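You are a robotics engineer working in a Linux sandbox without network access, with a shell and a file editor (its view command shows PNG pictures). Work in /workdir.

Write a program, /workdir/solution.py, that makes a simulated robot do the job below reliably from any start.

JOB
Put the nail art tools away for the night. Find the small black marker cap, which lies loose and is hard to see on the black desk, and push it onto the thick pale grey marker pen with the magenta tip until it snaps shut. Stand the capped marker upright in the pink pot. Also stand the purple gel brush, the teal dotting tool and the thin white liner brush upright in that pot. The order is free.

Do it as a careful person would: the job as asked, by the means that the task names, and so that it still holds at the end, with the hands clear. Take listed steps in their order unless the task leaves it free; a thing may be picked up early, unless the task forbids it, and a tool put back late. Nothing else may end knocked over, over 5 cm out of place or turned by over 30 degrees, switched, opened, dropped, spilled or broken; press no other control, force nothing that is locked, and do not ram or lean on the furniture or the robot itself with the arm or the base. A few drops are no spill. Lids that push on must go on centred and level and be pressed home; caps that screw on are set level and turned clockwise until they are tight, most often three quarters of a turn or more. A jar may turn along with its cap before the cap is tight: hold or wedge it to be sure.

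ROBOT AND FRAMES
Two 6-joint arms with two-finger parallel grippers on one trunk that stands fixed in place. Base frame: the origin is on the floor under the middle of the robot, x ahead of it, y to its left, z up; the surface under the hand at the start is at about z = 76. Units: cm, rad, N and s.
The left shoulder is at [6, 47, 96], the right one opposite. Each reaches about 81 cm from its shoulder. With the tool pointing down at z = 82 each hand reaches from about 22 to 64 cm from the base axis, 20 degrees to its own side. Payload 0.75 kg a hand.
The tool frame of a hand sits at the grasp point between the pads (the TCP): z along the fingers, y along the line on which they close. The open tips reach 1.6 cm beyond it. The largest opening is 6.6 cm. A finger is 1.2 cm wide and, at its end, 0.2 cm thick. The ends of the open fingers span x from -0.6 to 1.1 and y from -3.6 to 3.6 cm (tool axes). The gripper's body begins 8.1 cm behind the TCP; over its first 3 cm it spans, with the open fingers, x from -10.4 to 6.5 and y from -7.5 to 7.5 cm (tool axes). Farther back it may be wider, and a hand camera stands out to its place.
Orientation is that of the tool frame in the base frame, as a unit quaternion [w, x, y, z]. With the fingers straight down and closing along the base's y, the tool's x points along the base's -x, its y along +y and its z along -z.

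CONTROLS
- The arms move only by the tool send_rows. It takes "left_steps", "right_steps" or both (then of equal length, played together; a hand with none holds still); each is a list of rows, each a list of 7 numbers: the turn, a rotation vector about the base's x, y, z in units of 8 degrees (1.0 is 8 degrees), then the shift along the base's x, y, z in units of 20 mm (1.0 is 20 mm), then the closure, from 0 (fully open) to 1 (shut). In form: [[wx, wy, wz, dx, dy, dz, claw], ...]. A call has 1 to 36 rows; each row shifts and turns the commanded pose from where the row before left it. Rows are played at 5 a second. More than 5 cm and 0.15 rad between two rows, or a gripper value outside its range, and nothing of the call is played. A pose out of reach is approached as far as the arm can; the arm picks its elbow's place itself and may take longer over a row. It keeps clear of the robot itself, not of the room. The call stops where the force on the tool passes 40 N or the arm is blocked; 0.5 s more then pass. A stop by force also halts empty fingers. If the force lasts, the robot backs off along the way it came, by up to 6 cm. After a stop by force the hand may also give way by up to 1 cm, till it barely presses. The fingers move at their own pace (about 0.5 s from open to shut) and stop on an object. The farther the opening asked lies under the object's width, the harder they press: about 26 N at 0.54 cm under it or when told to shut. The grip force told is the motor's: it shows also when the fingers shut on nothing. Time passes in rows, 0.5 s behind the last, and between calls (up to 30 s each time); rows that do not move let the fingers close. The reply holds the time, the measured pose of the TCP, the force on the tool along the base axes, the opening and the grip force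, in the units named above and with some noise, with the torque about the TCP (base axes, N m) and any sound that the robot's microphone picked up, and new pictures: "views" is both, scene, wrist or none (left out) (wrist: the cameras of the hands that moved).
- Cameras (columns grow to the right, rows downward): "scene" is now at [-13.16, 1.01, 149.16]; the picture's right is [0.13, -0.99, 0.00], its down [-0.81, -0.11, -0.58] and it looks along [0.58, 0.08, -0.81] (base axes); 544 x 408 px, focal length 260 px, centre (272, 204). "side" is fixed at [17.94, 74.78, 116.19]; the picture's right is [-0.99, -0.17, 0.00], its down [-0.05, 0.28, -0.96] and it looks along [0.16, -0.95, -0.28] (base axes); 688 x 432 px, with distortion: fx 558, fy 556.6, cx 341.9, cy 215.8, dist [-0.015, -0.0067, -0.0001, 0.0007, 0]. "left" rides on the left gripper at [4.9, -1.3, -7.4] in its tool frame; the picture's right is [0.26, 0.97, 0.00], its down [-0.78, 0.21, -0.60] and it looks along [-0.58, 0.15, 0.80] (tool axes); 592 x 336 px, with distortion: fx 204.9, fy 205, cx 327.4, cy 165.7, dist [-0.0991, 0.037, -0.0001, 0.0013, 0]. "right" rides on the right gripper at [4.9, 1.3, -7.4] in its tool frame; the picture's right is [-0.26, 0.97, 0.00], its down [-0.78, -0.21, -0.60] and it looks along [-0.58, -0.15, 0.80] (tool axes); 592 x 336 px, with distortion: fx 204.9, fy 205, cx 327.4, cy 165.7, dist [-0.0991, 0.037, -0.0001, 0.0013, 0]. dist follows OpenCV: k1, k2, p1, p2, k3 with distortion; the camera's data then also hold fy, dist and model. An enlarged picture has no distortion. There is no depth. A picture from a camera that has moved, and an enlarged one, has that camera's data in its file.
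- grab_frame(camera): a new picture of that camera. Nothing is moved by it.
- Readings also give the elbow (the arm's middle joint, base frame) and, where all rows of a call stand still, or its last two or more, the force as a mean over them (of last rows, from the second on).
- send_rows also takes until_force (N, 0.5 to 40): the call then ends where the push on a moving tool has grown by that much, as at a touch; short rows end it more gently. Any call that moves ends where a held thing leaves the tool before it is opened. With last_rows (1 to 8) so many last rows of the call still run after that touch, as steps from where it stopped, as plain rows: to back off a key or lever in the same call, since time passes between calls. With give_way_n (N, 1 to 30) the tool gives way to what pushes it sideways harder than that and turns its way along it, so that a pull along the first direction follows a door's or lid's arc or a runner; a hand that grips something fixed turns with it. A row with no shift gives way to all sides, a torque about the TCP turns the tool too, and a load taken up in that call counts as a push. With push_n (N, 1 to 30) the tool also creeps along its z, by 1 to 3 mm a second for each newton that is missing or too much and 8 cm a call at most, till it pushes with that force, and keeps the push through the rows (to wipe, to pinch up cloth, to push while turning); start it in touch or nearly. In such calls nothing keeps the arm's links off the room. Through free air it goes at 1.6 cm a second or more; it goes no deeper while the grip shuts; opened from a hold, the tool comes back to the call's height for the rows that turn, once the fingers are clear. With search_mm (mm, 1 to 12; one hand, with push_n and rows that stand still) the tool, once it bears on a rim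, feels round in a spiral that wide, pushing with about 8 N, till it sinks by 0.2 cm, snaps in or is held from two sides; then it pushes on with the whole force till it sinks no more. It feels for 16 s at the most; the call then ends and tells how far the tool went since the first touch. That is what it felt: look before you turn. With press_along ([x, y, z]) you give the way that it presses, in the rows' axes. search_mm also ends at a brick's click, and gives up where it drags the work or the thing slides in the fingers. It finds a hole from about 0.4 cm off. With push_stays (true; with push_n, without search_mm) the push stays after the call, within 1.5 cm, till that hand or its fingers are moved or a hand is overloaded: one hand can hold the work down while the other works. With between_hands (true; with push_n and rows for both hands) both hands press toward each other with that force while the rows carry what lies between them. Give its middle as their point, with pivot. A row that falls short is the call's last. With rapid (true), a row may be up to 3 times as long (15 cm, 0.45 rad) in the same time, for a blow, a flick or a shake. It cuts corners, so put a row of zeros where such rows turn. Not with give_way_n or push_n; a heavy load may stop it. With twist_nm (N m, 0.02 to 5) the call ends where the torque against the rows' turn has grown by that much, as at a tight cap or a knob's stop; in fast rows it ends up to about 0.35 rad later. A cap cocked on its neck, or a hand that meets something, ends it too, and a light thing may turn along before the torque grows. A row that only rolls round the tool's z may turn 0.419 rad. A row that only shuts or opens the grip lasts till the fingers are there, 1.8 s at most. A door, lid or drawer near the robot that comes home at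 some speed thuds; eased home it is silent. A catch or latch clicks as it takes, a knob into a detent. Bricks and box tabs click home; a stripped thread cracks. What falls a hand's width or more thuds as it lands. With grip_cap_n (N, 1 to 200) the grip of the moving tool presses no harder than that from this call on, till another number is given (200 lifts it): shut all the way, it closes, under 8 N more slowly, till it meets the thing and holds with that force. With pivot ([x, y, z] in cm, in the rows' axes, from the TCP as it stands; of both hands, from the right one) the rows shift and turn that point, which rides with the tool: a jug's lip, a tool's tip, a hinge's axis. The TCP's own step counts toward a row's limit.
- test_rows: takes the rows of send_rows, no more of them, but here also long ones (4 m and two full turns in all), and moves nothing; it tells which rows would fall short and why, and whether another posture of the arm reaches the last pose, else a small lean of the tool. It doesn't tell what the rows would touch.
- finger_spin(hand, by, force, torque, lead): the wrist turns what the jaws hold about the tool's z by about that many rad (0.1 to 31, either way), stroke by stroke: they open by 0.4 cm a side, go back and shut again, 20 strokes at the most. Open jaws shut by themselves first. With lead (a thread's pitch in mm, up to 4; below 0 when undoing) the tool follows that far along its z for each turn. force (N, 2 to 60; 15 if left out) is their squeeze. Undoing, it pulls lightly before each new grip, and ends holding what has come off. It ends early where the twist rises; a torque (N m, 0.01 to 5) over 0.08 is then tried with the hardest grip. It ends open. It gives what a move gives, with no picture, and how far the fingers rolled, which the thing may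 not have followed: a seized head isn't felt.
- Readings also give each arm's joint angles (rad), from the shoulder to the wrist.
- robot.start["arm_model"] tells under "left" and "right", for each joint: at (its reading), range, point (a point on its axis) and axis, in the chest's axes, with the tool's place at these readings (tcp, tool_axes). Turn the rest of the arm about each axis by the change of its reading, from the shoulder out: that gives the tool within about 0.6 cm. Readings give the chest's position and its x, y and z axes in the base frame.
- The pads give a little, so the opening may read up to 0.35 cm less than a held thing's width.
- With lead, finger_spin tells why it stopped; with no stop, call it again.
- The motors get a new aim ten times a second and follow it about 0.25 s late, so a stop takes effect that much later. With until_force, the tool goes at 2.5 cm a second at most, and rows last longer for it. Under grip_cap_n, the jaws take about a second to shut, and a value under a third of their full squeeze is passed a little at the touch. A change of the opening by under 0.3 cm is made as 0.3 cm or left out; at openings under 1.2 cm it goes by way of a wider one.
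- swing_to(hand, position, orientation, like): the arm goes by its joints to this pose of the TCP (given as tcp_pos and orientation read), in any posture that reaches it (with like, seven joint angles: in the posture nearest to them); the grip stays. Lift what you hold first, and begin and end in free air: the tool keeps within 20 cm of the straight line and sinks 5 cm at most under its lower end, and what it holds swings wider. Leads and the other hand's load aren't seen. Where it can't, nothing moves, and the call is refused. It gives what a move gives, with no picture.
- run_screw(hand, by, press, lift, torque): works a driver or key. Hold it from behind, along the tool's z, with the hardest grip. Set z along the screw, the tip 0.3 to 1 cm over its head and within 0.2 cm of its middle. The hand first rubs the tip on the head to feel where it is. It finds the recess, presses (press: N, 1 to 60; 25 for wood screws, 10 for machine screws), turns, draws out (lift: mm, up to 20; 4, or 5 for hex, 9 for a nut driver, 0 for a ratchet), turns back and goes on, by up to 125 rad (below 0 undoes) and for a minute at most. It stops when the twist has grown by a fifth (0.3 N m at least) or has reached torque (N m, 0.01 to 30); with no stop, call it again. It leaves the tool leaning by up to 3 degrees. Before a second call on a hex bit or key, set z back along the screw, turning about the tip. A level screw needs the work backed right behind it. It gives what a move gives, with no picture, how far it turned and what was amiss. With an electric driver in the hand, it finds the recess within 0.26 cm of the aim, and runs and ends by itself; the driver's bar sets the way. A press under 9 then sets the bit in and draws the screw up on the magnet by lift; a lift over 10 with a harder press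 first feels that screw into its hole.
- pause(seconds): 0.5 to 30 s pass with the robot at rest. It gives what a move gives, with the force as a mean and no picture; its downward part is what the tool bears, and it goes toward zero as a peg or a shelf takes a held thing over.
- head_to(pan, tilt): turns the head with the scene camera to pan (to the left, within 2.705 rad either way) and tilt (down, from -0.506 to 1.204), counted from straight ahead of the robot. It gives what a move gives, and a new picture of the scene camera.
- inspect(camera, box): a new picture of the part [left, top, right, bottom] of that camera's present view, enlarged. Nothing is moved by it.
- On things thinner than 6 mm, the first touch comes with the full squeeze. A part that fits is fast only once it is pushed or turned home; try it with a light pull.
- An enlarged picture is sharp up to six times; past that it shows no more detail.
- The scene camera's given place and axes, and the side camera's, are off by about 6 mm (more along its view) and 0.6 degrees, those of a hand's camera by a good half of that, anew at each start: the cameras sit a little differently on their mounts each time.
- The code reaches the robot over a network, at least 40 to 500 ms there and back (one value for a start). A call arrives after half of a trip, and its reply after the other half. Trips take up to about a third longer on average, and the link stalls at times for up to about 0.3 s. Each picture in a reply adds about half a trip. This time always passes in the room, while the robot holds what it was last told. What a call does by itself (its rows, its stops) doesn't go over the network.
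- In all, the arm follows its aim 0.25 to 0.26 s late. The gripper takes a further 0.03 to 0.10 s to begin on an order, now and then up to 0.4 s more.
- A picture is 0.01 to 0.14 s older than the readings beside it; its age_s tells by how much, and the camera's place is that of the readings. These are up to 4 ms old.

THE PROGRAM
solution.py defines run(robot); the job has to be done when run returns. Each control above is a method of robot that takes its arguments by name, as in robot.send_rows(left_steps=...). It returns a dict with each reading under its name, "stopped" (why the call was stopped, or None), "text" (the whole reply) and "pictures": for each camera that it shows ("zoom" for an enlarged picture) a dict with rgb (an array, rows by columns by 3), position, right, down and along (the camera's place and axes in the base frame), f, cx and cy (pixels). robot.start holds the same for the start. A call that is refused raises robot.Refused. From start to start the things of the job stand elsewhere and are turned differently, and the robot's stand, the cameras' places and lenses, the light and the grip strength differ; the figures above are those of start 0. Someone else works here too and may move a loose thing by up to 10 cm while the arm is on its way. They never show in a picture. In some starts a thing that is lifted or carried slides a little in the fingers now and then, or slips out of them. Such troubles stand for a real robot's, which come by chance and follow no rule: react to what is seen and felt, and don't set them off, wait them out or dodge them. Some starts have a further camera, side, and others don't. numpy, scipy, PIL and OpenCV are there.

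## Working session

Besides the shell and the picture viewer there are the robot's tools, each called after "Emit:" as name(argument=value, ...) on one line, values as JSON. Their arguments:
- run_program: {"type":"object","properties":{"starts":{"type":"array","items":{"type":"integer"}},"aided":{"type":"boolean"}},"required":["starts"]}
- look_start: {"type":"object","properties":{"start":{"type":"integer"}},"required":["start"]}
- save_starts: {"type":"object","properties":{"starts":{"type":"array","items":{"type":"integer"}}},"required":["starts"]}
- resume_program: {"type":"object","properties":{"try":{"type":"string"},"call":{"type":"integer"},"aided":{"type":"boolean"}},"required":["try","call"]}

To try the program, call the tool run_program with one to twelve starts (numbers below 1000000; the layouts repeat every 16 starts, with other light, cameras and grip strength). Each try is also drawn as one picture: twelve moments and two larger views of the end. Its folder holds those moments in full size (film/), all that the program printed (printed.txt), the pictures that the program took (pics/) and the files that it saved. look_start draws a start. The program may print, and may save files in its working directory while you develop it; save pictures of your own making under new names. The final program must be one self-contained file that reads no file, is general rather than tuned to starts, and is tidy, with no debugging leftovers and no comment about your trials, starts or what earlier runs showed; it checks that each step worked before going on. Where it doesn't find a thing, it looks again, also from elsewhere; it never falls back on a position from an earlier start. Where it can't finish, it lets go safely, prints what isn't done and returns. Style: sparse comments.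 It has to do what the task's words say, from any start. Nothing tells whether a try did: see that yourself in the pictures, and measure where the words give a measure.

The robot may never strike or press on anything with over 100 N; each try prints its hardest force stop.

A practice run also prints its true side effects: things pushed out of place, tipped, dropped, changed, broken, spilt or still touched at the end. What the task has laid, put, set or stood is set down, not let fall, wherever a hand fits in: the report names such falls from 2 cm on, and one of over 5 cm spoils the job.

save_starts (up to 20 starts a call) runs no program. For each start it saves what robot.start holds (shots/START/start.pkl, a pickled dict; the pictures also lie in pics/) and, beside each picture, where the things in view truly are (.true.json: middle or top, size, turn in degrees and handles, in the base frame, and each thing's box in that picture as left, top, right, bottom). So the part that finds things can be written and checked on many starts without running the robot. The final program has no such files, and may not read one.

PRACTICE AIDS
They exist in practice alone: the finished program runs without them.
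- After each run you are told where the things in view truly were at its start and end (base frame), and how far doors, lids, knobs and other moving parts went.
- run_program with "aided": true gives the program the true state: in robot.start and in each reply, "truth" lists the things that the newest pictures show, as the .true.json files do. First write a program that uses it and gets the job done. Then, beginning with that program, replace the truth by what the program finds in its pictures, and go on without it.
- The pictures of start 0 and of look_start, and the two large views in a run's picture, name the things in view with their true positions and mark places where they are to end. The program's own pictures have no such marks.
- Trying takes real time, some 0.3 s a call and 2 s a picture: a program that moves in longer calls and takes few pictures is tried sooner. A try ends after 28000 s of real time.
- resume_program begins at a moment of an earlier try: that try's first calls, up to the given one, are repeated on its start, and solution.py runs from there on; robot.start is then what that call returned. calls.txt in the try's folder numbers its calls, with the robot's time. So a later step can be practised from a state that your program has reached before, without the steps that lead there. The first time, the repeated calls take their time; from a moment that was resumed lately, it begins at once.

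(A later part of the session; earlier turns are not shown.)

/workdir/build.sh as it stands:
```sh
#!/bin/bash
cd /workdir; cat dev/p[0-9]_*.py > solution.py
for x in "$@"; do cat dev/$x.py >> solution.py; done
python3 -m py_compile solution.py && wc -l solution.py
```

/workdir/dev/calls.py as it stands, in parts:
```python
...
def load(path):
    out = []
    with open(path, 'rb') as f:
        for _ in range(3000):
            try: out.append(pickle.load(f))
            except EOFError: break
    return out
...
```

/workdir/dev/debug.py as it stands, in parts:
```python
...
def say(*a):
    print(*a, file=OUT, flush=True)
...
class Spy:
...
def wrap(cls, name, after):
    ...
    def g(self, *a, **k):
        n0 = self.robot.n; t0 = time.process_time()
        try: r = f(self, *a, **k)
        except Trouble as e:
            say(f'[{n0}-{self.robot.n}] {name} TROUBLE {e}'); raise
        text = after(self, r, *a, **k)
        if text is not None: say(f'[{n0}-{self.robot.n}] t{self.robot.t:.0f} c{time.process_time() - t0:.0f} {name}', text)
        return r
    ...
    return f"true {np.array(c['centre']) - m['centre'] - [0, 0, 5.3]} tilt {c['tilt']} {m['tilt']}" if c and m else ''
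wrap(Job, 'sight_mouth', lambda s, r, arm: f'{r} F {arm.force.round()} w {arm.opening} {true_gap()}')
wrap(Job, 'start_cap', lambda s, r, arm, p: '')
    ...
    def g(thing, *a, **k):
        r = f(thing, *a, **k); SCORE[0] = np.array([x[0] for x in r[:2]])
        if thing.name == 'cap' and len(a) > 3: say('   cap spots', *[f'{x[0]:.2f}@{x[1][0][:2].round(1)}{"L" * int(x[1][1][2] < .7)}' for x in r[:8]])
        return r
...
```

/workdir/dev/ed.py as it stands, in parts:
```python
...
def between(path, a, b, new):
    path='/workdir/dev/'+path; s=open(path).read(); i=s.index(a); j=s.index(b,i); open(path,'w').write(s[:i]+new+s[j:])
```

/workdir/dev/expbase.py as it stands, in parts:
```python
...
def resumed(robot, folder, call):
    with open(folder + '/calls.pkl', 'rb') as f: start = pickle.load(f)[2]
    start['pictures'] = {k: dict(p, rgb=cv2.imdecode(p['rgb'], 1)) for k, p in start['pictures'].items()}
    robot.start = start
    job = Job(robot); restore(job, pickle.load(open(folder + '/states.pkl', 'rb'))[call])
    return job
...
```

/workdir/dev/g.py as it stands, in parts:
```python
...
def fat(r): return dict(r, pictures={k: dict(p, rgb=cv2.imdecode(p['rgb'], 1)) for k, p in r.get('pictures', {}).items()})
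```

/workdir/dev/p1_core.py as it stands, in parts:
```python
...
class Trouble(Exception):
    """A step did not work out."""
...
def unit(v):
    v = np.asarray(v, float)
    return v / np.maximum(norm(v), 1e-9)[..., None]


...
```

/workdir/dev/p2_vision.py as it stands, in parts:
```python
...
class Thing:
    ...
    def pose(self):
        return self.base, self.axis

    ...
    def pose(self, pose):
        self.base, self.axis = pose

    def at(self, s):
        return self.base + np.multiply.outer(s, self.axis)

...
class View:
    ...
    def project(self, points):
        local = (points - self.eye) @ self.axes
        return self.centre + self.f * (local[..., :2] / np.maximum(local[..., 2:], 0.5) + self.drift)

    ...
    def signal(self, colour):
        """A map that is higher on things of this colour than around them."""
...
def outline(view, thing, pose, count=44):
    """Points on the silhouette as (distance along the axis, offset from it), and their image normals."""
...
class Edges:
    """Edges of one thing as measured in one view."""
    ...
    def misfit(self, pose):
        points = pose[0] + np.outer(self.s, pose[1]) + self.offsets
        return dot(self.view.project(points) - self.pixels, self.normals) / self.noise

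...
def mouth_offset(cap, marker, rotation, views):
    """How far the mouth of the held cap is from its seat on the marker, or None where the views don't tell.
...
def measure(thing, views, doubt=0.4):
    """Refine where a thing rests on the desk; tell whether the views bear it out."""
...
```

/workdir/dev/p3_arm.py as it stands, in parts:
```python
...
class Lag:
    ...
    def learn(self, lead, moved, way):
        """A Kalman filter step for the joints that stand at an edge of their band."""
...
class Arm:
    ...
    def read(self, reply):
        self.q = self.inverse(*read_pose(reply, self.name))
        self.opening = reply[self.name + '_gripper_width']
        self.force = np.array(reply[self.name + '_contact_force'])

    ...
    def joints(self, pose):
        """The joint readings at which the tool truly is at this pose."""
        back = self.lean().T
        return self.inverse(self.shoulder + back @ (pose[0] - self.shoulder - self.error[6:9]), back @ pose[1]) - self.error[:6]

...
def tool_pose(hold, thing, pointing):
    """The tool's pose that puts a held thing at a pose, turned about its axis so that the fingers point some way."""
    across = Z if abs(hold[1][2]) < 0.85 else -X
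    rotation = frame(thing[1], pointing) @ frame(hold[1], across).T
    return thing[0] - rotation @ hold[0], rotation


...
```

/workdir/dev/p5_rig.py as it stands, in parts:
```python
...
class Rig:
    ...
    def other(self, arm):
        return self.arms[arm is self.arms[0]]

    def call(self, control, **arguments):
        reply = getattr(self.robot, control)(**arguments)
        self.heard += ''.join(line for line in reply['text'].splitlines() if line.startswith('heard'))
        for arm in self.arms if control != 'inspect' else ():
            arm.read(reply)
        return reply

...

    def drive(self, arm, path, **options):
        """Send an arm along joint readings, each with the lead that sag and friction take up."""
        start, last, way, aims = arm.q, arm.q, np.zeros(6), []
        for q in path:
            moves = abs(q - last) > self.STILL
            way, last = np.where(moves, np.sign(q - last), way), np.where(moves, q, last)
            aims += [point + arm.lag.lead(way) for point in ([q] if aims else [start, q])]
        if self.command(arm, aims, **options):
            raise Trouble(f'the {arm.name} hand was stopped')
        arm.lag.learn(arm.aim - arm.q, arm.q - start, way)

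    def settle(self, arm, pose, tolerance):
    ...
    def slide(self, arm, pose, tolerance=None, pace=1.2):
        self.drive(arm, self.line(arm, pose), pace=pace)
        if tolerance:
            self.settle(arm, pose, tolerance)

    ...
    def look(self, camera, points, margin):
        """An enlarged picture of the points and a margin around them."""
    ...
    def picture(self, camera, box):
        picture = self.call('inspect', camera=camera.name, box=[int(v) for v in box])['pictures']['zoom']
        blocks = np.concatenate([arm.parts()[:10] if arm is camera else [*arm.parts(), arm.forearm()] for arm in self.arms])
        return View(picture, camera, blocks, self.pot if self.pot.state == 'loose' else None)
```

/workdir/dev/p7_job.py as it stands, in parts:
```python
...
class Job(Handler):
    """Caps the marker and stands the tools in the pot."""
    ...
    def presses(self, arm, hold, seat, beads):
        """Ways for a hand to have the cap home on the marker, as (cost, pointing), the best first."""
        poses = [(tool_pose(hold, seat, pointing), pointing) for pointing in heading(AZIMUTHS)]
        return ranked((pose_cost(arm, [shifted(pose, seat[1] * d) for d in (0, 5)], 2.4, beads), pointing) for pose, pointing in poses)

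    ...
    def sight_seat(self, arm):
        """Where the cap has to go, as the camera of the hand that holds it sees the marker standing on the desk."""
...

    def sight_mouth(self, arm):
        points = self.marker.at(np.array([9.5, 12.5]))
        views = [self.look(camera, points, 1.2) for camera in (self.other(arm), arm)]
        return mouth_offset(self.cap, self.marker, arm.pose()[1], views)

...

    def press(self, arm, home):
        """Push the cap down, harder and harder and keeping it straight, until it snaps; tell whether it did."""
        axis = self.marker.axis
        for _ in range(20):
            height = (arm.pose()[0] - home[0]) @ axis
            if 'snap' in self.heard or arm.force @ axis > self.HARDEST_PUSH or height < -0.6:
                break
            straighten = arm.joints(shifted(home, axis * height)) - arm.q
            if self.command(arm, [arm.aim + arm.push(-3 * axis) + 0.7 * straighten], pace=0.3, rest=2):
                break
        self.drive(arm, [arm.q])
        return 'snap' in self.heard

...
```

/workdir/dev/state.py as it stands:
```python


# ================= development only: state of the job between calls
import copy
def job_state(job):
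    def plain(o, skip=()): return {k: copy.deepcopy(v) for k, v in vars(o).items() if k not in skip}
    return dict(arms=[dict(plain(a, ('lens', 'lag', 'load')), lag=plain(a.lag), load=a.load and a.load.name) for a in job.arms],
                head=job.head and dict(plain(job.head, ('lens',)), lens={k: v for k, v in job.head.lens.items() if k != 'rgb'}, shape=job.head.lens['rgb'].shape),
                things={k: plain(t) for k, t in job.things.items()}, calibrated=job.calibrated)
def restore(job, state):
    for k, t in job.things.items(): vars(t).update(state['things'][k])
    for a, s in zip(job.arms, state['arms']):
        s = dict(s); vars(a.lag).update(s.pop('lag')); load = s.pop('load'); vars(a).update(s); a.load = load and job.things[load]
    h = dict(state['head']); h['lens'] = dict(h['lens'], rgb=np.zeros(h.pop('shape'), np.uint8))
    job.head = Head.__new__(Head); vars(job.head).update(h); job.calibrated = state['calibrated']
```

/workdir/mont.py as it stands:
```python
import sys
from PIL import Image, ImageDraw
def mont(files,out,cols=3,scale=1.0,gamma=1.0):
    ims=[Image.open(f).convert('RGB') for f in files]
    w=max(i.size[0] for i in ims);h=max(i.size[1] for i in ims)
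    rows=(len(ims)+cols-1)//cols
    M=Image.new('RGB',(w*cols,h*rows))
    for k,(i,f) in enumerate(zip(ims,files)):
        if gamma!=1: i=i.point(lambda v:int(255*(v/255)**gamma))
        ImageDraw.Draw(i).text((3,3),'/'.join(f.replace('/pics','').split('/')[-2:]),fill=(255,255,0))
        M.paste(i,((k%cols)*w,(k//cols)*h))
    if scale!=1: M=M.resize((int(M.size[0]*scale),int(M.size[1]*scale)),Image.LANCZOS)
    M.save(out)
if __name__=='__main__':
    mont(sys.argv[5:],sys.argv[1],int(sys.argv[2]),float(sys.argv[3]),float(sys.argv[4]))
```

```bash
cd /workdir && grep PECK runs/015_start11/dev.txt | cut -c6- | sort -s -k1,1 | sed 's/\. / /g; s/  */ /g'
```

```text
0 hover [0.02 0.14 1.42] fk [0.04 0.13 1.17] F [-0 1 9.] want [ -3 7 10 8 -11 -14.] got [ -3 -0 12 13 -17 -18.] lead [ 4 14 -0 -24 -7 17.]
0 hover [0.09 0.08 1.47] fk [0.16 0.14 1.18] F [4 4 9.] want [ 1 6 13 4 -17 -11.] got [ -0 1 11 5 -21 -7.] lead [ 7 14 -2 -24 -5 12.]
0 hover [-0.06 0.09 1.47] fk [-0.02 0.11 1.22] F [-1 -2 9.] want [ -1 7 12 3 -20 -4.] got [ 0 1 9 3 -16 -2.] lead [ 5 15 2 -18 -13 13.]
0 hover [0.07 0.06 1.48] fk [0.09 0.06 1.24] F [-4 -5 8.] want [ 0 7 12 6 -17 -11.] got [ -0 1 9 4 -14 -9.] lead [ 7 17 -0 -16 -12 10.]
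0 hover [-0.09 -0.09 1.39] fk [0.01 0.03 1.2 ] F [ 2 2 10.] want [ 1 10 4 3 -17 -6.] got [ -2 3 4 10 -13 -13.] lead [ 9 16 -5 -29 -9 25.]
0 hover [0.02 0.01 1.47] fk [0.22 0.15 1.24] F [ 7 7 12.] want [ -1 8 11 8 -18 -10.] got [ -2 2 9 11 -25 -13.] lead [ 7 16 -3 -24 -1 14.]
0 hover [0.03 0.08 1.43] fk [-0 0.16 1.23] F [2 1 8.] want [ 0 6 11 2 -17 -3.] got [ 0 -1 11 9 -17 -8.] lead [ 6 17 -5 -29 -6 21.]
0 hover [0.07 0.11 1.48] fk [0.1 0.28 1.2 ] F [ 6 6 12.] want [ -1 7 12 6 -15 -10.] got [ -2 4 7 18 -17 -15.] lead [ 7 13 2 -32 -5 17.]
0 hover [-0.02 0.09 1.43] fk [0.06 0.15 1.15] F [ 3 1 10.] want [ -0 9 7 -1 -12 -3.] got [ -0 4 4 3 -12 -4.] lead [ 6 19 -7 -29 -5 21.]
0 hover [-0.07 -0.07 1.41] fk [-0.04 -0.03 0.75] F [2 2 7.] want [ -1 11 5 7 -16 -4.] got [ -0 10 7 7 -17 -2.] lead [ 7 10 -5 -23 -11 19.]
0 hover [0.16 0.08 1.68] fk [0.1 0.2 1.22] F [-2 -2 8.] want [ 2 8 17 3 -22 -4.] got [ 0 5 11 13 -20 -11.] lead [ 9 15 -2 -30 -10 24.]
0 hover [-0.05 0 1.42] fk [-0.01 -0 0.83] F [4 3 6.] want [ -1 9 7 6 -15 -13.] got [ -0 6 12 5 -21 -18.] lead [ 4 17 -14 -19 0 19.]
1 hover [-0.03 0.04 1.29] fk [0.02 0.06 1.16] F [-2 -2 8.] want [ -1 6 7 3 -13 -10.] got [ 0 1 3 0 -7 -6.] lead [ 6 14 3 -18 -14 10.]
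1 hover [0.02 0 1.29] fk [0.19 0.19 1.16] F [ 4 2 12.] want [ 0 5 10 5 -17 -9.] got [ 0 3 2 3 -17 -4.] lead [ 6 7 6 -17 -10 10.]
1 hover [0.01 0.07 1.43] fk [0.06 0.11 1.22] F [ 3 3 12.] want [ -0 8 8 2 -12 -5.] got [-0 5 -1 1 -4 -2.] lead [ 6 15 3 -21 -14 12.]
1 hover [-0.04 -0.03 1.38] fk [0.13 0.12 1.2 ] F [ 3 2 11.] want [ -1 10 5 7 -13 -4.] got [ -2 5 1 8 -13 -5.] lead [ 7 16 -2 -21 -9 19.]
1 hover [-0.04 0.03 1.3 ] fk [0.12 0.29 1.2 ] F [ 9 8 12.] want [ -1 7 7 5 -14 -9.] got [ 1 2 3 6 -19 -4.] lead [ 5 14 -1 -23 -1 10.]
1 hover [-0.04 0.05 1.32] fk [-0.13 0.09 1.23] F [-5 -5 9.] want [ 0 7 6 -1 -12 -2.] got [ 1 1 3 4 -2 -8.] lead [ 5 17 -1 -24 -15 18.]
1 hover [0.06 0.02 1.41] fk [-0.01 -0.06 0.71] F [2 1 5.] want [ 0 8 7 4 -12 -5.] got [-0 12 3 1 -5 2.] lead [ 6 11 -3 -22 -12 14.]
1 hover [ 0.05 -0.01 1.32] fk [ 0.03 -0.04 0.88] F [1 1 6.] want [ 1 7 6 1 -12 -5.] got [ 1 7 2 -1 -6 0.] lead [ 7 12 -4 -22 -10 16.]
1 hover [0.05 0.02 1.3 ] fk [0.18 0.16 1.16] F [ 8 6 13.] want [ 0 3 14 6 -20 -14.] got [ -2 2 6 10 -17 -12.] lead [ 8 13 0 -29 -8 16.]
1 hover [0.09 0.08 1.46] fk [0.11 0.1 1.13] F [ 0 -0 9.] want [ -0 8 9 4 -11 -6.] got [ 0 2 10 4 -17 -4.] lead [ 7 19 -8 -24 -2 20.]
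1 hover [0.02 0.03 1.4 ] fk [ 0.06 -0.02 0.76] F [2 2 7.] want [ 1 6 11 2 -18 -2.] got [ -1 8 10 4 -17 -3.] lead [ 7 9 -3 -25 -12 23.]
1 hover [0 0.07 1.4 ] fk [0.04 0.14 1.21] F [ 6 5 14.] want [ -1 7 9 5 -14 -8.] got [ -0 2 5 6 -12 -6.] lead [ 5 17 -4 -20 -7 17.]
2 hover None fk [0.08 0.22 1.17] F [4 4 9.] want [ -0 32 29 18 -56 -24.] got [ -1 28 24 25 -56 -26.] lead [ 7 12 1 -24 -9 16.]
2 hover None fk [0.05 0.08 1.18] F [ 4 3 10.] want [ 0 29 33 16 -56 -25.] got [ 1 25 27 13 -49 -21.] lead [ 6 13 4 -15 -15 10.]
2 hover None fk [-0.02 -0.02 0.96] F [3 2 6.] want [ -0 26 34 19 -62 -23.] got [ 1 22 35 15 -61 -17.] lead [ 5 13 -1 -13 -12 7.]
2 hover None fk [-0.01 0.2 1.21] F [ 6 7 11.] want [ -0 28 34 14 -55 -25.] got [ -1 22 33 26 -56 -33.] lead [ 8 17 -5 -31 -4 22.]
2 hover None fk [0.18 0.23 1.2 ] F [3 4 9.] want [ -2 30 27 18 -52 -23.] got [ -1 32 8 12 -39 -13.] lead [ 3 10 9 -16 -19 5.]
2 hover None fk [0.09 0.16 1.24] F [ 3 3 10.] want [ 0 30 30 18 -55 -27.] got [ 1 23 28 20 -57 -27.] lead [ 5 17 -5 -20 -5 14.]
2 hover None fk [0.17 0.16 1.22] F [ 3 2 10.] want [ -0 25 36 20 -61 -33.] got [ 1 24 22 13 -51 -23.] lead [ 5 13 6 -13 -15 2.]
2 hover None fk [0.08 0.08 1.2 ] F [-2 -3 8.] want [ 1 29 32 16 -56 -29.] got [ -0 22 32 18 -57 -29.] lead [ 7 23 -12 -23 -1 15.]
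2 hover None fk [-0.02 0.08 1.15] F [2 2 8.] want [ -1 28 31 19 -57 -30.] got [ -1 20 33 24 -58 -33.] lead [ 7 18 -8 -28 -7 17.]
2 hover None fk [0.16 0.12 1.13] F [3 3 8.] want [ 1 28 26 15 -49 -24.] got [ 1 28 15 11 -41 -19.] lead [ 7 14 -2 -21 -9 15.]
2 hover None fk [ 0.18 -0 1.21] F [ 5 3 10.] want [ 1 26 32 12 -54 -19.] got [ 1 19 29 5 -52 -13.] lead [ 6 15 -2 -17 -10 16.]
2 hover None fk [ 0.04 -0.01 0.94] F [3 2 7.] want [ 0 29 31 14 -57 -26.] got [ 1 24 33 12 -60 -27.] lead [ 5 15 -10 -18 -2 16.]
```

```bash
cd /workdir && cat > dev/exp.py <<'E'
def _run(robot):
    job = resumed(robot, '/workdir/runs/009_start11', 82)
    arm, marker = job.arms[1], job.marker
    pointing, axis = arm.pose()[1][:, 2], marker.axis
    job.call('pause', seconds=.5)
    seat = marker.at(marker.body)
    out = unit((seat - arm.shoulder) * [1, 1, 0]); T = np.array([out, np.cross(Z, out), Z])
    def above(h, r=0): return tool_pose(arm.hold, (seat + axis * h + out * r, axis), pointing)
    job.slide(arm, above(2.6), 0.2)
    seat = job.sight_seat(arm)
    for k in range(42):
        v = k % 3
        r0, r1, h = [(-0.12, -0.12, 0.6), (-0.22, -0.22, 0.4), (-0.25, 0.0, 0.6)][v]
        job.slide(arm, above(1.8, r0), pace=0.4)
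        job.slide(arm, above(1.45, r0), 0.08, pace=0.4)
        if v == 0:
            o = job.sight_mouth(arm)
            if o is not None: seat = job.cap.base - o
        o = job.cap.base - seat
        lag = copy.deepcopy(arm.lag)
        job.drive(arm, [arm.joints(above(1.15, r0)), arm.joints(above(h, r1))], pace=0.2)
        arm.lag = lag
        fk = job.cap.base - seat
        say('PECK', v, 'hover', T @ o, 'fk', T @ fk, 'F', arm.force.round(), 'PASS' * int(fk[2] < 1.05))
E
./build.sh state debug expbase exp
```

```text
1786 solution.py
```

Emit:
resume_program(try="009_start11", call=82, aided=true)

```text
start 11: the program ran to its end; ended at 620 s after 225 calls; force stops 0; side effects: marker is still touched; marker/cap is still touched; picture: runs/016_start11/film.png
truly, at the start (base frame, cm): marker pen middle [39.1, -5.0, 76.6], turned -90.0 degrees; brush pot middle [42.4, -11.9, 79.8], turned 163.0 degrees; gel brush middle [30.9, 3.0, 76.4], turned -90.0 degrees; dotting tool middle [30.7, -19.0, 76.4], turned -90.0 degrees; liner brush middle [45.7, 7.0, 76.4], turned -90.0 degrees; marker cap middle [45.0, -18.0, 77.1], turned -90.0 degrees; gel polish box lid middle [61.4, -35.8, 77.9], turned to -0.0 degrees (shut 0.0, open 150.0); gel polish box middle [61.6, -35.7, 76.9], turned -72.0 degrees; mixing cup middle [67.9, -33.8, 76.8], turned -90.0 degrees; nail buffer middle [70.8, -35.2, 77.9], turned -87.0 degrees; gel polish bottle middle [54.5, -57.7, 78.0], turned -46.0 degrees; nail buffer middle [70.4, -35.1, 76.6], turned -86.0 degrees; ten second key middle [75.1, -46.1, 85.1], slid to -0.0 (shut 0.0, open 0.2); swatch stick middle [57.0, -57.9, 76.2], turned -64.0 degrees; thirty second key middle [76.6, -47.9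, 85.5], slid to -0.0 (shut 0.0, open 0.2); swatch stick middle [71.8, -44.3, 77.2], turned 19.0 degrees
truly, at the end (base frame, cm): marker pen middle [37.7, -4.4, 81.9], turned -1.0 degrees; brush pot middle [50.3, -14.8, 79.8], turned 163.0 degrees; gel brush middle [30.9, 3.0, 76.4], turned -90.0 degrees; dotting tool middle [30.8, -19.0, 76.4], turned -90.0 degrees; liner brush middle [45.7, 7.0, 76.4], turned -90.0 degrees; marker cap middle [37.7, -4.3, 87.9], turned -60.0 degrees; nail tip case lid middle [71.9, -8.0, 77.9], turned to -0.0 degrees (shut 0.0, open 115.0); nail tip case middle [72.0, -8.0, 76.9], turned -90.0 degrees; false nail tip middle [72.0, -8.8, 76.4], turned 4.0 degrees; false nail tip middle [72.4, -7.0, 76.4], turned -2.0 degrees; false nail tip middle [72.4, -10.6, 76.4], turned 10.0 degrees; jar lid middle [72.0, -15.0, 78.1], turned -90.0 degrees; glitter jar middle [72.0, -15.0, 77.1], turned -90.0 degrees; emery board middle [75.0, 6.0, 76.2], turned -90.0 degrees; gel polish box lid middle [61.4, -35.8, 77.9], turned to -0.0 degrees (shut 0.0, open 150.0); gel polish box middle [61.6, -35.7, 76.9], turned -72.0 degrees
truly, parts that move: gel polish box lid turns from 0 (shut) to 150 (open) degrees: -0 at the start, -0 to -0 on the way, -0 at the end; ten second key slides from 0 (shut) to 2 (open) mm: -0 at the start, -0 to -0 on the way, -0 at the end; thirty second key slides from 0 (shut) to 2 (open) mm: -0 at the start, -0 to -0 on the way, -0 at the end; nail tip case lid turns from 0 (shut) to 115 (open) degrees: -0 at the start, -0 to -0 on the way, -0 at the end
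```

```bash
cd /workdir && grep PECK runs/016_start11/dev.txt | cut -c6- | sort -s -k1,1 | sed 's/\. / /g; s/  */ /g'
```

```text
0 hover [-0.02 0.15 1.4 ] fk [ 0.18 -0.14 1.23] F [ 3 4 12.] 
0 hover [-0.07 0.02 1.46] fk [ 0.03 -0.04 1.03] F [5 4 5.] PASS
0 hover [ 0.07 -0.11 1.61] fk [0.12 0 1.18] F [ 0 -1 11.] 
0 hover [-0.1 0 1.45] fk [0.07 0.06 1.18] F [ 2 2 12.] 
0 hover [-0.18 0.04 1.42] fk [ 0.07 -0.01 1.19] F [-2 -3 12.] 
0 hover [-0.07 -0.1 1.41] fk [-0.02 -0.01 0.82] F [2 3 6.] PASS
0 hover [-0.15 0.05 1.41] fk [0 0.11 1.18] F [ 1 1 10.] 
0 hover [-0.11 -0.05 1.38] fk [ 0.04 -0.03 0.84] F [3 4 7.] PASS
0 hover [-0.25 -0.02 1.4 ] fk [-0.06 -0.02 0.67] F [1 1 6.] PASS
0 hover [-0.12 0.02 1.56] fk [0 0.02 0.74] F [1 1 5.] PASS
0 hover [-0.03 -0.02 1.38] fk [ 0.02 -0.03 0.59] F [3 2 6.] PASS
0 hover [-0.01 -0.03 1.41] fk [ 0.08 -0.03 1.17] F [ 3 2 10.] 
0 hover [-0.16 0.02 1.45] fk [ 0.26 -0.04 1.17] F [ 7 6 14.] 
0 hover [-0.14 -0.03 1.4 ] fk [ 0.09 -0.05 1.17] F [4 3 6.] 
1 hover [-0.21 0.05 1.5 ] fk [ 0.06 -0.07 1.22] F [-1 -1 13.] 
1 hover [-0.23 -0.04 1.47] fk [0.06 0.02 1.09] F [ 5 5 13.] 
1 hover [-0.28 0.05 1.44] fk [ 0.14 -0.03 1.17] F [ 5 4 14.] 
1 hover [-0.26 0.03 1.43] fk [ 0.09 -0.05 1.15] F [ 6 4 13.] 
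1 hover [-0.19 0.01 1.48] fk [-0.07 0 0.59] F [4 3 7.] PASS
1 hover [-0.27 0.02 1.48] fk [ 0.02 -0.04 1.13] F [ 3 3 12.] 
1 hover [-0.29 0.07 1.43] fk [ 0.06 -0 1.17] F [ 3 3 14.] 
1 hover [-0.22 -0 1.47] fk [-0.01 0.04 1.18] F [ 2 3 11.] 
1 hover [-0.26 0.06 1.48] fk [-0 -0.03 1.09] F [ 4 2 12.] 
1 hover [-0.15 0.12 1.52] fk [-0.08 -0.02 0.49] F [3 4 7.] PASS
1 hover [-0.23 -0.07 1.38] fk [-0.09 0.01 0.59] F [3 4 7.] PASS
1 hover [-0.21 0.07 1.5 ] fk [ 0.19 -0.05 1.16] F [ 5 6 13.] 
1 hover [-0.21 0.06 1.4 ] fk [-0.11 0.05 0.73] F [4 4 6.] PASS
1 hover [-0.23 0.01 1.4 ] fk [-0.02 -0.01 0.65] F [3 4 6.] PASS
2 hover [-0.24 -0.01 1.5 ] fk [0.01 0 0.59] F [-10 -11 1.] PASS
2 hover [-0.27 -0.01 1.4 ] fk [-0.08 0.06 0.5 ] F [ -8 -10 2.] PASS
2 hover [-0.25 0.01 1.41] fk [ 0.11 -0.06 0.66] F [-5 -6 4.] PASS
2 hover [-0.22 -0.03 1.52] fk [ 0.32 -0.12 1.15] F [-11 -14 9.] 
2 hover [-0.24 0.01 1.48] fk [-0.05 0.03 0.53] F [ -9 -11 3.] PASS
2 hover [-0.2 0.02 1.53] fk [ 0.04 -0.05 1.16] F [-12 -12 7.] 
2 hover [-0.27 -0.06 1.46] fk [ 0.06 -0.02 1.16] F [-10 -12 7.] 
2 hover [-0.28 -0.01 1.46] fk [ 0.08 -0.07 1.17] F [-10 -13 6.] 
2 hover [-0.24 0.09 1.42] fk [ 0.11 -0.05 1.1 ] F [-11 -15 7.] 
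2 hover [-0.21 0.04 1.4 ] fk [ 0.03 -0.01 1 ] F [-4 -6 4.] PASS
2 hover [-0.24 0.04 1.41] fk [-0.05 0.01 0.67] F [-4 -4 4.] PASS
2 hover [-0.18 -0.03 1.44] fk [ 0.12 -0.05 1.18] F [-11 -12 7.] 
2 hover [-0.3 0.01 1.44] fk [ 0.05 -0.03 0.54] F [-8 -9 3.] PASS
2 hover [-0.25 -0.01 1.43] fk [0.01 0 0.8 ] F [-9 -9 2.] PASS
```

```bash
cd /workdir && python3 - <<'E'
import sys; sys.path.insert(0,'dev'); from ed import *
sub('p5_rig.py', "def drive(self, arm, path, **options):", "def drive(self, arm, path, free=True, **options):")
sub('p5_rig.py', "        arm.lag.learn(arm.aim - arm.q, arm.q - start, way)\n", "        if free:\n            arm.lag.learn(arm.aim - arm.q, arm.q - start, way)\n")
between('p7_job.py', "    def sight_mouth(self, arm):", "    def press(self, arm, home):", '''    def sight_mouth(self, arm, seat):
        """Where the cap has to go, from the gap between its mouth and the neck as both hands see it."""
        points = self.marker.at(np.array([9.5, 12.5]))
        views = [self.look(camera, points, 1.2) for camera in (self.other(arm), arm)]
        offset = mouth_offset(self.cap, self.marker, arm.pose()[1], views)
        return seat if offset is None else self.cap.base - offset

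    def start_cap(self, arm, pointing):
        """Try the cap lightly on the neck until it goes over; return its seat.

        It lands a little short, because the arm gives way outwards as it presses.
        """
        def above(height, aside=0.0):
            return tool_pose(arm.hold, (seat + aside + axis * height, axis), pointing)

        def over():
            return (self.cap.base - seat) @ axis < self.NECK_TOP - 0.25

        seat, axis, rng = self.marker.at(self.marker.body), self.marker.axis, np.random.default_rng(0)
        short = unit((arm.shoulder - seat) * [1, 1, 0]) * 0.22
        self.slide(arm, above(2.6), 0.2)
        seat = self.sight_seat(arm)
        for count in range(self.PECKS):
            scatter = rng.normal(size=3) * [1, 1, 0] * min(0.006 * count, 0.1)
            self.slide(arm, above(self.NECK_TOP + 0.7, short + scatter), pace=0.4)
            self.slide(arm, above(self.NECK_TOP + 0.3, short + scatter), 0.1, pace=0.4)
            seat = self.sight_mouth(arm, seat)
            way = above(self.NECK_TOP - 0.05, short + scatter), above(self.NECK_TOP - 0.6, scatter)
            self.drive(arm, [arm.joints(pose) for pose in way], free=False, pace=0.2)
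            if over():
                seat = self.sight_mouth(arm, seat)
                if over():
                    return seat
        raise Trouble('the cap does not go over the neck')

''')
sub('debug.py', "wrap(Job, 'sight_mouth', lambda s, r, arm: f'{r} F", "wrap(Job, 'sight_mouth', lambda s, r, arm, seat: f'{r is not seat} {s.cap.base - r} F")
E
cat dev/g.py dev/calls.py | head -50; ls runs/009_start0 | head -30; grep -n "pot" runs/009_start0/dev.txt | cut -c1-170 | head -30
```

```text
import sys, pickle, numpy as np
sys.path.insert(0,'/workdir/dev'); from calls import load
np.set_printoptions(precision=2, suppress=True, linewidth=220)
exec(''.join(open(f'/workdir/dev/{p}.py').read() for p in('p1_core','p2_vision','p3_arm','p4_cal','p5_rig','p6_find','p7_job','state')))
def fat(r): return dict(r, pictures={k: dict(p, rgb=cv2.imdecode(p['rgb'], 1)) for k, p in r.get('pictures', {}).items()})
import pickle, sys
def load(path):
    out = []
    with open(path, 'rb') as f:
        for _ in range(3000):
            try: out.append(pickle.load(f))
            except EOFError: break
    return out
if __name__ == '__main__':
    import numpy as np
    np.set_printoptions(precision=2, suppress=True, linewidth=220)
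    calls = load(sys.argv[1] + '/calls.pkl'); a, b = int(sys.argv[2]), int(sys.argv[3])
    for n, (name, k, r) in enumerate(calls):
        if a <= n <= b and name != 'inspect':
            side = 'left' if 'left_steps' in k else 'right'
            rows = np.array(k.get(side + '_steps', [[0] * 7]))
            print(n, name, side, len(rows), 'sum', rows[:, :6].sum(0) * [.1396, .1396, .1396, 2, 2, 2], 'pos', np.array(r[side + '_tcp_pos']), 'q', np.array(r[side + '_joint angles']), 'F', np.array(r[side + '_contact_force']).round(), r[side + '_gripper_width'], r.get('stopped'))
calls.pkl
calls.txt
dev.txt
film
film.png
fit_004_001_pot_scene.jpg
fit_004_002_mar_scene.jpg
fit_004_003_gel_scene.jpg
fit_004_004_dot_scene.jpg
fit_004_005_lin_scene.jpg
fit_037_006_pot_scene.jpg
fit_046_007_cap_right.jpg
fit_046_008_cap_right.jpg
fit_051_009_pot_scene.jpg
fit_055_010_pot_scene.jpg
fit_060_011_pot_scene.jpg
fit_064_012_pot_scene.jpg
fit_068_013_pot_scene.jpg
fit_072_014_pot_scene.jpg
fit_077_015_dot_right.jpg
fit_080_016_dot_right.jpg
fit_087_017_dot_right.jpg
fit_087_018_dot_left.jpg
fit_087_019_dot_scene.jpg
fit_093_020_dot_right.jpg
fit_093_021_dot_left.jpg
fit_093_022_dot_scene.jpg
fit_101_023_pot_scene.jpg
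fit_101_024_dot_scene.jpg
fit_106_025_dot_right.jpg
1:[4-4] t7 c0 locate True [0.96 0.96] pot [53.74  3.   79.75] ax [0. 0. 1.] d [ 1.14  0.8  -0.05] tilt 0
13:    fit pot share 0.60 x [0.1  0.01]
14:[37-37] t108 c0 locate True [0.96 0.92] pot [51.4   2.26 79.75] ax [0. 0. 1.] d [-1.2   0.06 -0.05] tilt 0
15:   cap spots 0.70@[44.5 -7.8] 0.52@[62.4  9.6]L 0.51@[62.2 11.6]L 0.42@[35.1 14.1]L 0.40@[44.5 -8.4]L 0.39@[43.8 -7.2]L 0.38@[32.6 14.1]L 0.37@[44.9 -6.7]L
23:    fit pot share 0.60 x [0.09 0.  ]
24:[51-51] t144 c0 locate True [0.96 0.96] pot [51.39  2.26 79.75] ax [0. 0. 1.] d [-1.21  0.06 -0.05] tilt 0
30:    fit pot share 0.60 x [0.09 0.01]
31:[55-55] t160 c0 locate True [0.96 0.9 ] pot [51.39  2.26 79.75] ax [0. 0. 1.] d [-1.21  0.06 -0.05] tilt 0
37:    fit pot share 0.57 x [0.08 0.01]
38:[60-60] t179 c0 locate True [0.96 0.9 ] pot [51.38  2.26 79.75] ax [0. 0. 1.] d [-1.22  0.06 -0.05] tilt 0
43:    fit pot share 0.60 x [0.1 0. ]
44:[64-64] t188 c0 locate True [0.96 0.96] pot [51.39  2.26 79.75] ax [0. 0. 1.] d [-1.21  0.06 -0.05] tilt 0
49:    fit pot share 0.60 x [0.09 0.01]
50:[68-68] t197 c0 locate True [0.96 0.96] pot [51.39  2.26 79.75] ax [0. 0. 1.] d [-1.21  0.06 -0.05] tilt 0
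55:    fit pot share 0.60 x [0.09 0.01]
56:[72-72] t206 c0 locate True [0.96 0.96] pot [51.39  2.26 79.75] ax [0. 0. 1.] d [-1.21  0.06 -0.05] tilt 0
70:[87-87] t236 c0 locate False [0.59 0.19] pot
71:[89-89] t236 c0 locate False [0.59 0.31] pot
79:    fit pot share 0.60 x [0.1  0.01]
80:[101-101] t265 c0 locate True [0.96 0.96] pot [51.4   2.26 79.75] ax [0. 0. 1.] d [-1.2   0.06 -0.05] tilt 0
95:[117-117] t294 c0 locate True [0.83 0.26] pot [52.31  2.38 79.75] ax [0. 0. 1.] d [-0.29  0.18 -0.05] tilt 0
101:[121-121] t297 c0 locate True [0.84 0.84] pot [52.35  2.45 79.75] ax [0. 0. 1.] d [-0.25  0.25 -0.05] tilt 0
105:[128-128] t307 c0 locate True [0.83 0.83] pot [52.1   2.34 79.75] ax [0. 0. 1.] d [-0.5   0.14 -0.05] tilt 0
106:[128-130] t313 c0 let_go right potted
107:[134-134] t319 c0 locate_in_pot True [0.75 0.39] dotting tool [54.63  2.23 83.73] ax [ 0.25 -0.    0.97] d [-0.37  0.13  0.23] tilt 13 butt [ 0.75 -0.08] lean 14
108:    fit pot share 0.57 x [ 0.28 -0.01]
109:[137-137] t324 c0 locate True [0.91 0.86] pot [51.75  2.24 79.75] ax [0. 0. 1.] d [-0.85  0.04 -0.05] tilt 0
113:    fit pot share 0.57 x [ 0.3  -0.01]
114:[141-141] t334 c0 locate True [0.91 0.86] pot [51.76  2.23 79.75] ax [0. 0. 1.] d [-0.84  0.03 -0.05] tilt 0
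118:    fit pot share 0.57 x [ 0.29 -0.01]
```

```bash
cd /workdir && mkdir -p v && cat > /tmp/a.py <<'E'
exec(open('/workdir/dev/g.py').read())
calls = load('/workdir/runs/009_start0/calls.pkl')
for n in (37, 85, 86, 87, 88, 89):
    name,k,r = calls[n]; print(n,name,k)
    im = fat(r)['pictures']['zoom']['rgb']; cv2.imwrite(f'/tmp/p{n}.png', im[...,::-1])
E
timeout 100 python3 /tmp/a.py; python3 mont.py v/m.png 2 1 1 runs/009_start0/fit_037_006_pot_scene.jpg /tmp/p85.png /tmp/p86.png /tmp/p88.png; cat dev/replay.py
```

```text
37 inspect {'camera': 'scene', 'box': [152, 116, 386, 292]}
85 inspect {'camera': 'left', 'box': [88, 280, 187, 336]}
86 inspect {'camera': 'scene', 'box': [209, 108, 317, 188]}
87 inspect {'camera': 'right', 'box': [72, 0, 509, 247]}
88 inspect {'camera': 'left', 'box': [40, 203, 273, 336]}
89 inspect {'camera': 'scene', 'box': [202, 133, 325, 225]}
"""Replay a recorded run offline with its own program and save the job's state before each call."""
import sys, os, pickle, cv2, gc
sys.path.insert(0, '/workdir/dev'); from calls import load
d, last = os.path.abspath(sys.argv[1]), int(sys.argv[2]); calls = load(d + '/calls.pkl')
def fat(r): return dict(r, pictures={k: dict(p, rgb=cv2.imdecode(p['rgb'], 1)) for k, p in r.get('pictures', {}).items()})
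os.makedirs('/tmp/replay', exist_ok=True); os.chdir('/tmp/replay')
G = {}; exec(open(d + '/solution.py').read() + open('/workdir/dev/state.py').read(), G)
states, JOB = {}, []
init = G['Scout'].__init__
def keep(s, r): init(s, r); JOB.append(s)
G['Scout'].__init__ = keep
class Replay:
    class Refused(Exception): pass
    start, n = fat(calls[0][2]), 0
    def __getattr__(s, name):
        def f(**k):
            states[s.n] = G['job_state'](JOB[0]); s.n += 1
            if s.n > last: pickle.dump(states, open(d + '/states.pkl', 'wb')); print('saved', len(states)); os._exit(0)
            assert calls[s.n][0] == name, (s.n, name, calls[s.n][0])
            return fat(calls[s.n][2])
        return f
G['run'](Replay())
```

View /workdir/v/m.png

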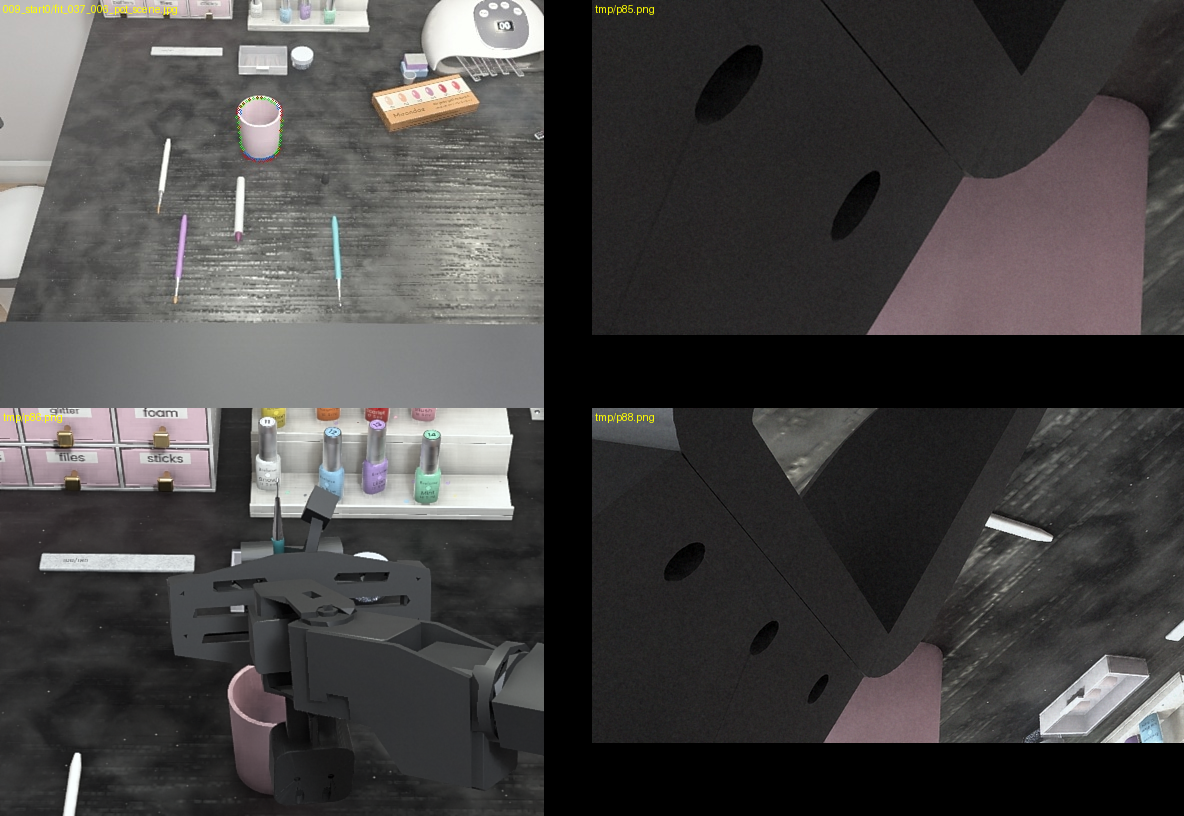

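```bash
cd /workdir && timeout 280 python3 dev/replay.py runs/009_start0 135; python3 mont.py v/m.png 2 1 0.7 /tmp/p87.png runs/009_start0/fit_093_020_dot_right.jpg runs/009_start0/fit_093_021_dot_left.jpg runs/009_start0/fit_093_022_dot_scene.jpg; sed -n 96,106p runs/009_start0/dev.txt | cut -c1-170; python3 - <<'E'
import sys; sys.path.insert(0,'/workdir/dev'); from calls import load
c=load('/workdir/runs/009_start0/calls.pkl')
print([(n,k['camera']) for n,(name,k,r) in enumerate(c) if name=='inspect' and 100<n<140])
E
```

```text
[117-117] t294 c0 slots right 123 cost 1.4 point [ 0.22  0.87 -0.44] axis [0.21 0.   0.98]
[118-118] t297 c0 settle tol 0.5 r dp [-0.01 -0.02 -0.2 ] dr 0.010 F [-21 -12   2]
    fit dotting tool share 0.96 x [ 0.   -0.07 -0.01 -0.   -0.  ] [-4. -3.] [1. 3.]
    fit dotting tool share 0.94 x [ 0.01 -0.06 -0.02 -0.   -0.  ] [-4. -3.] [1. 3.]
[120-121] t297 c0 check_hold 0.07 dotting tool [54.57  2.42 92.2 ] ax [ 0.21 -0.    0.98] d [-0.33  0.22 -0.  ] tilt 12 hold [-8.15  0.    4.94] [ 0.92 -0.   -0.38]
[121-121] t297 c0 locate True [0.84 0.84] pot [52.35  2.45 79.75] ax [0. 0. 1.] d [-0.25  0.25 -0.05] tilt 0
[122-122] t300 c0 settle tol 0.25 r dp [-0.06  0.07  0.15] dr 0.004 F [-12  -8  -2]
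[123-123] t303 c0 settle tol 0.25 r dp [-0.03  0.01 -0.03] dr 0.006 F [0 1 5]
[124-126] t307 c0 settle tol 0.25 r dp [ 0.08 -0.08 -0.09] dr 0.003 F [-18 -11   5]
[128-128] t307 c0 locate True [0.83 0.83] pot [52.1   2.34 79.75] ax [0. 0. 1.] d [-0.5   0.14 -0.05] tilt 0
[128-130] t313 c0 let_go right potted
[(101, 'scene'), (106, 'right'), (109, 'right'), (115, 'left'), (116, 'scene'), (117, 'right'), (119, 'left'), (120, 'scene'), (121, 'right'), (127, 'left'), (128, 'scene'), (132, 'left'), (133, 'right'), (134, 'scene'), (137, 'scene')]
```

View /workdir/v/m.png

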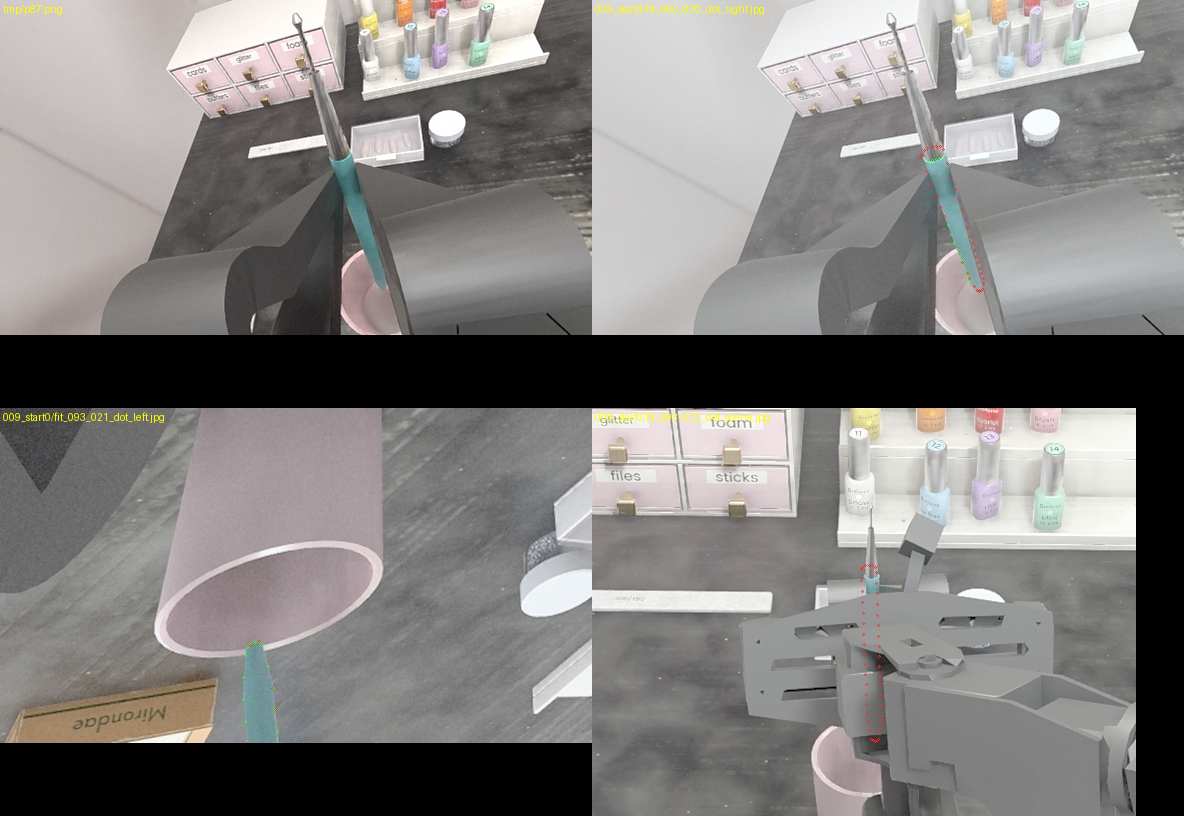

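```bash
cd /workdir && cat >> dev/g.py <<'E'
class Fake:
    class Refused(Exception): pass
def job_at(folder, n, calls=None):
    """job as it was when call n+1 was made, and the view that call gave"""
    calls = calls or load(folder + '/calls.pkl'); r = Fake(); r.start = fat(calls[0][2])
    job = Job(r); restore(job, pickle.load(open(folder + '/states.pkl', 'rb'))[n - 1])
    return job, calls
def view_at(job, calls, n):
    name, k, r = calls[n]; assert name == 'inspect'
    job.robot.inspect = lambda **_: fat(r)
    return job.picture({'left': job.arms[0], 'right': job.arms[1], 'scene': job.head}[k['camera']], k['box'])
def overlay(v, thing, pose, gamma=.6):
    im = (255 * (np.clip(v.rgb, 0, 255) / 255) ** gamma).astype(np.uint8)[..., ::-1].copy(); e = Edges(v, thing, pose, .1)
    s, o, _ = outline(v, thing, pose)
    for p in v.project(pose[0] + np.outer(s, pose[1]) + o): cv2.circle(im, tuple(np.clip(p, -9, 999).astype(int).tolist()), 1, (0, 0, 255))
    for p, m in zip(e.pixels, e.misfit(pose)): cv2.circle(im, tuple(p.astype(int).tolist()), 1, (0, 255, 0) if abs(m) < 2.5 else (255, 128, 0))
    return im
E
cat > /tmp/a.py <<'E'
exec(open('/workdir/dev/g.py').read())
job, calls = job_at('/workdir/runs/009_start0', 134)
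true = np.array([52.6,2.2,76]), Z
v = view_at(job, calls, 134); print(job.head.error)
im = overlay(v, job.pot, true); cv2.imwrite('/tmp/a.png', im[60:330,140:400]); cv2.imwrite('/tmp/b.png', (v.signal('pink')*255).astype(np.uint8)[60:330,140:400])
job.pot.pose = true; print(measure(job.pot,[v]), job.pot.base)
v = view_at(job, calls, 133); im = overlay(v, job.pot, true); cv2.imwrite('/tmp/c.png', im)
job.pot.pose = true; print(measure(job.pot,[v]), job.pot.base)
E
timeout 100 python3 /tmp/a.py; python3 mont.py v/m.png 2 2 1 /tmp/a.png /tmp/b.png
```

```text
[ 0.09  0.11  0.95 -0.01  0.01 -0.01]
True [51.97  2.32 76.  ]
True [51.92  1.93 76.  ]
```

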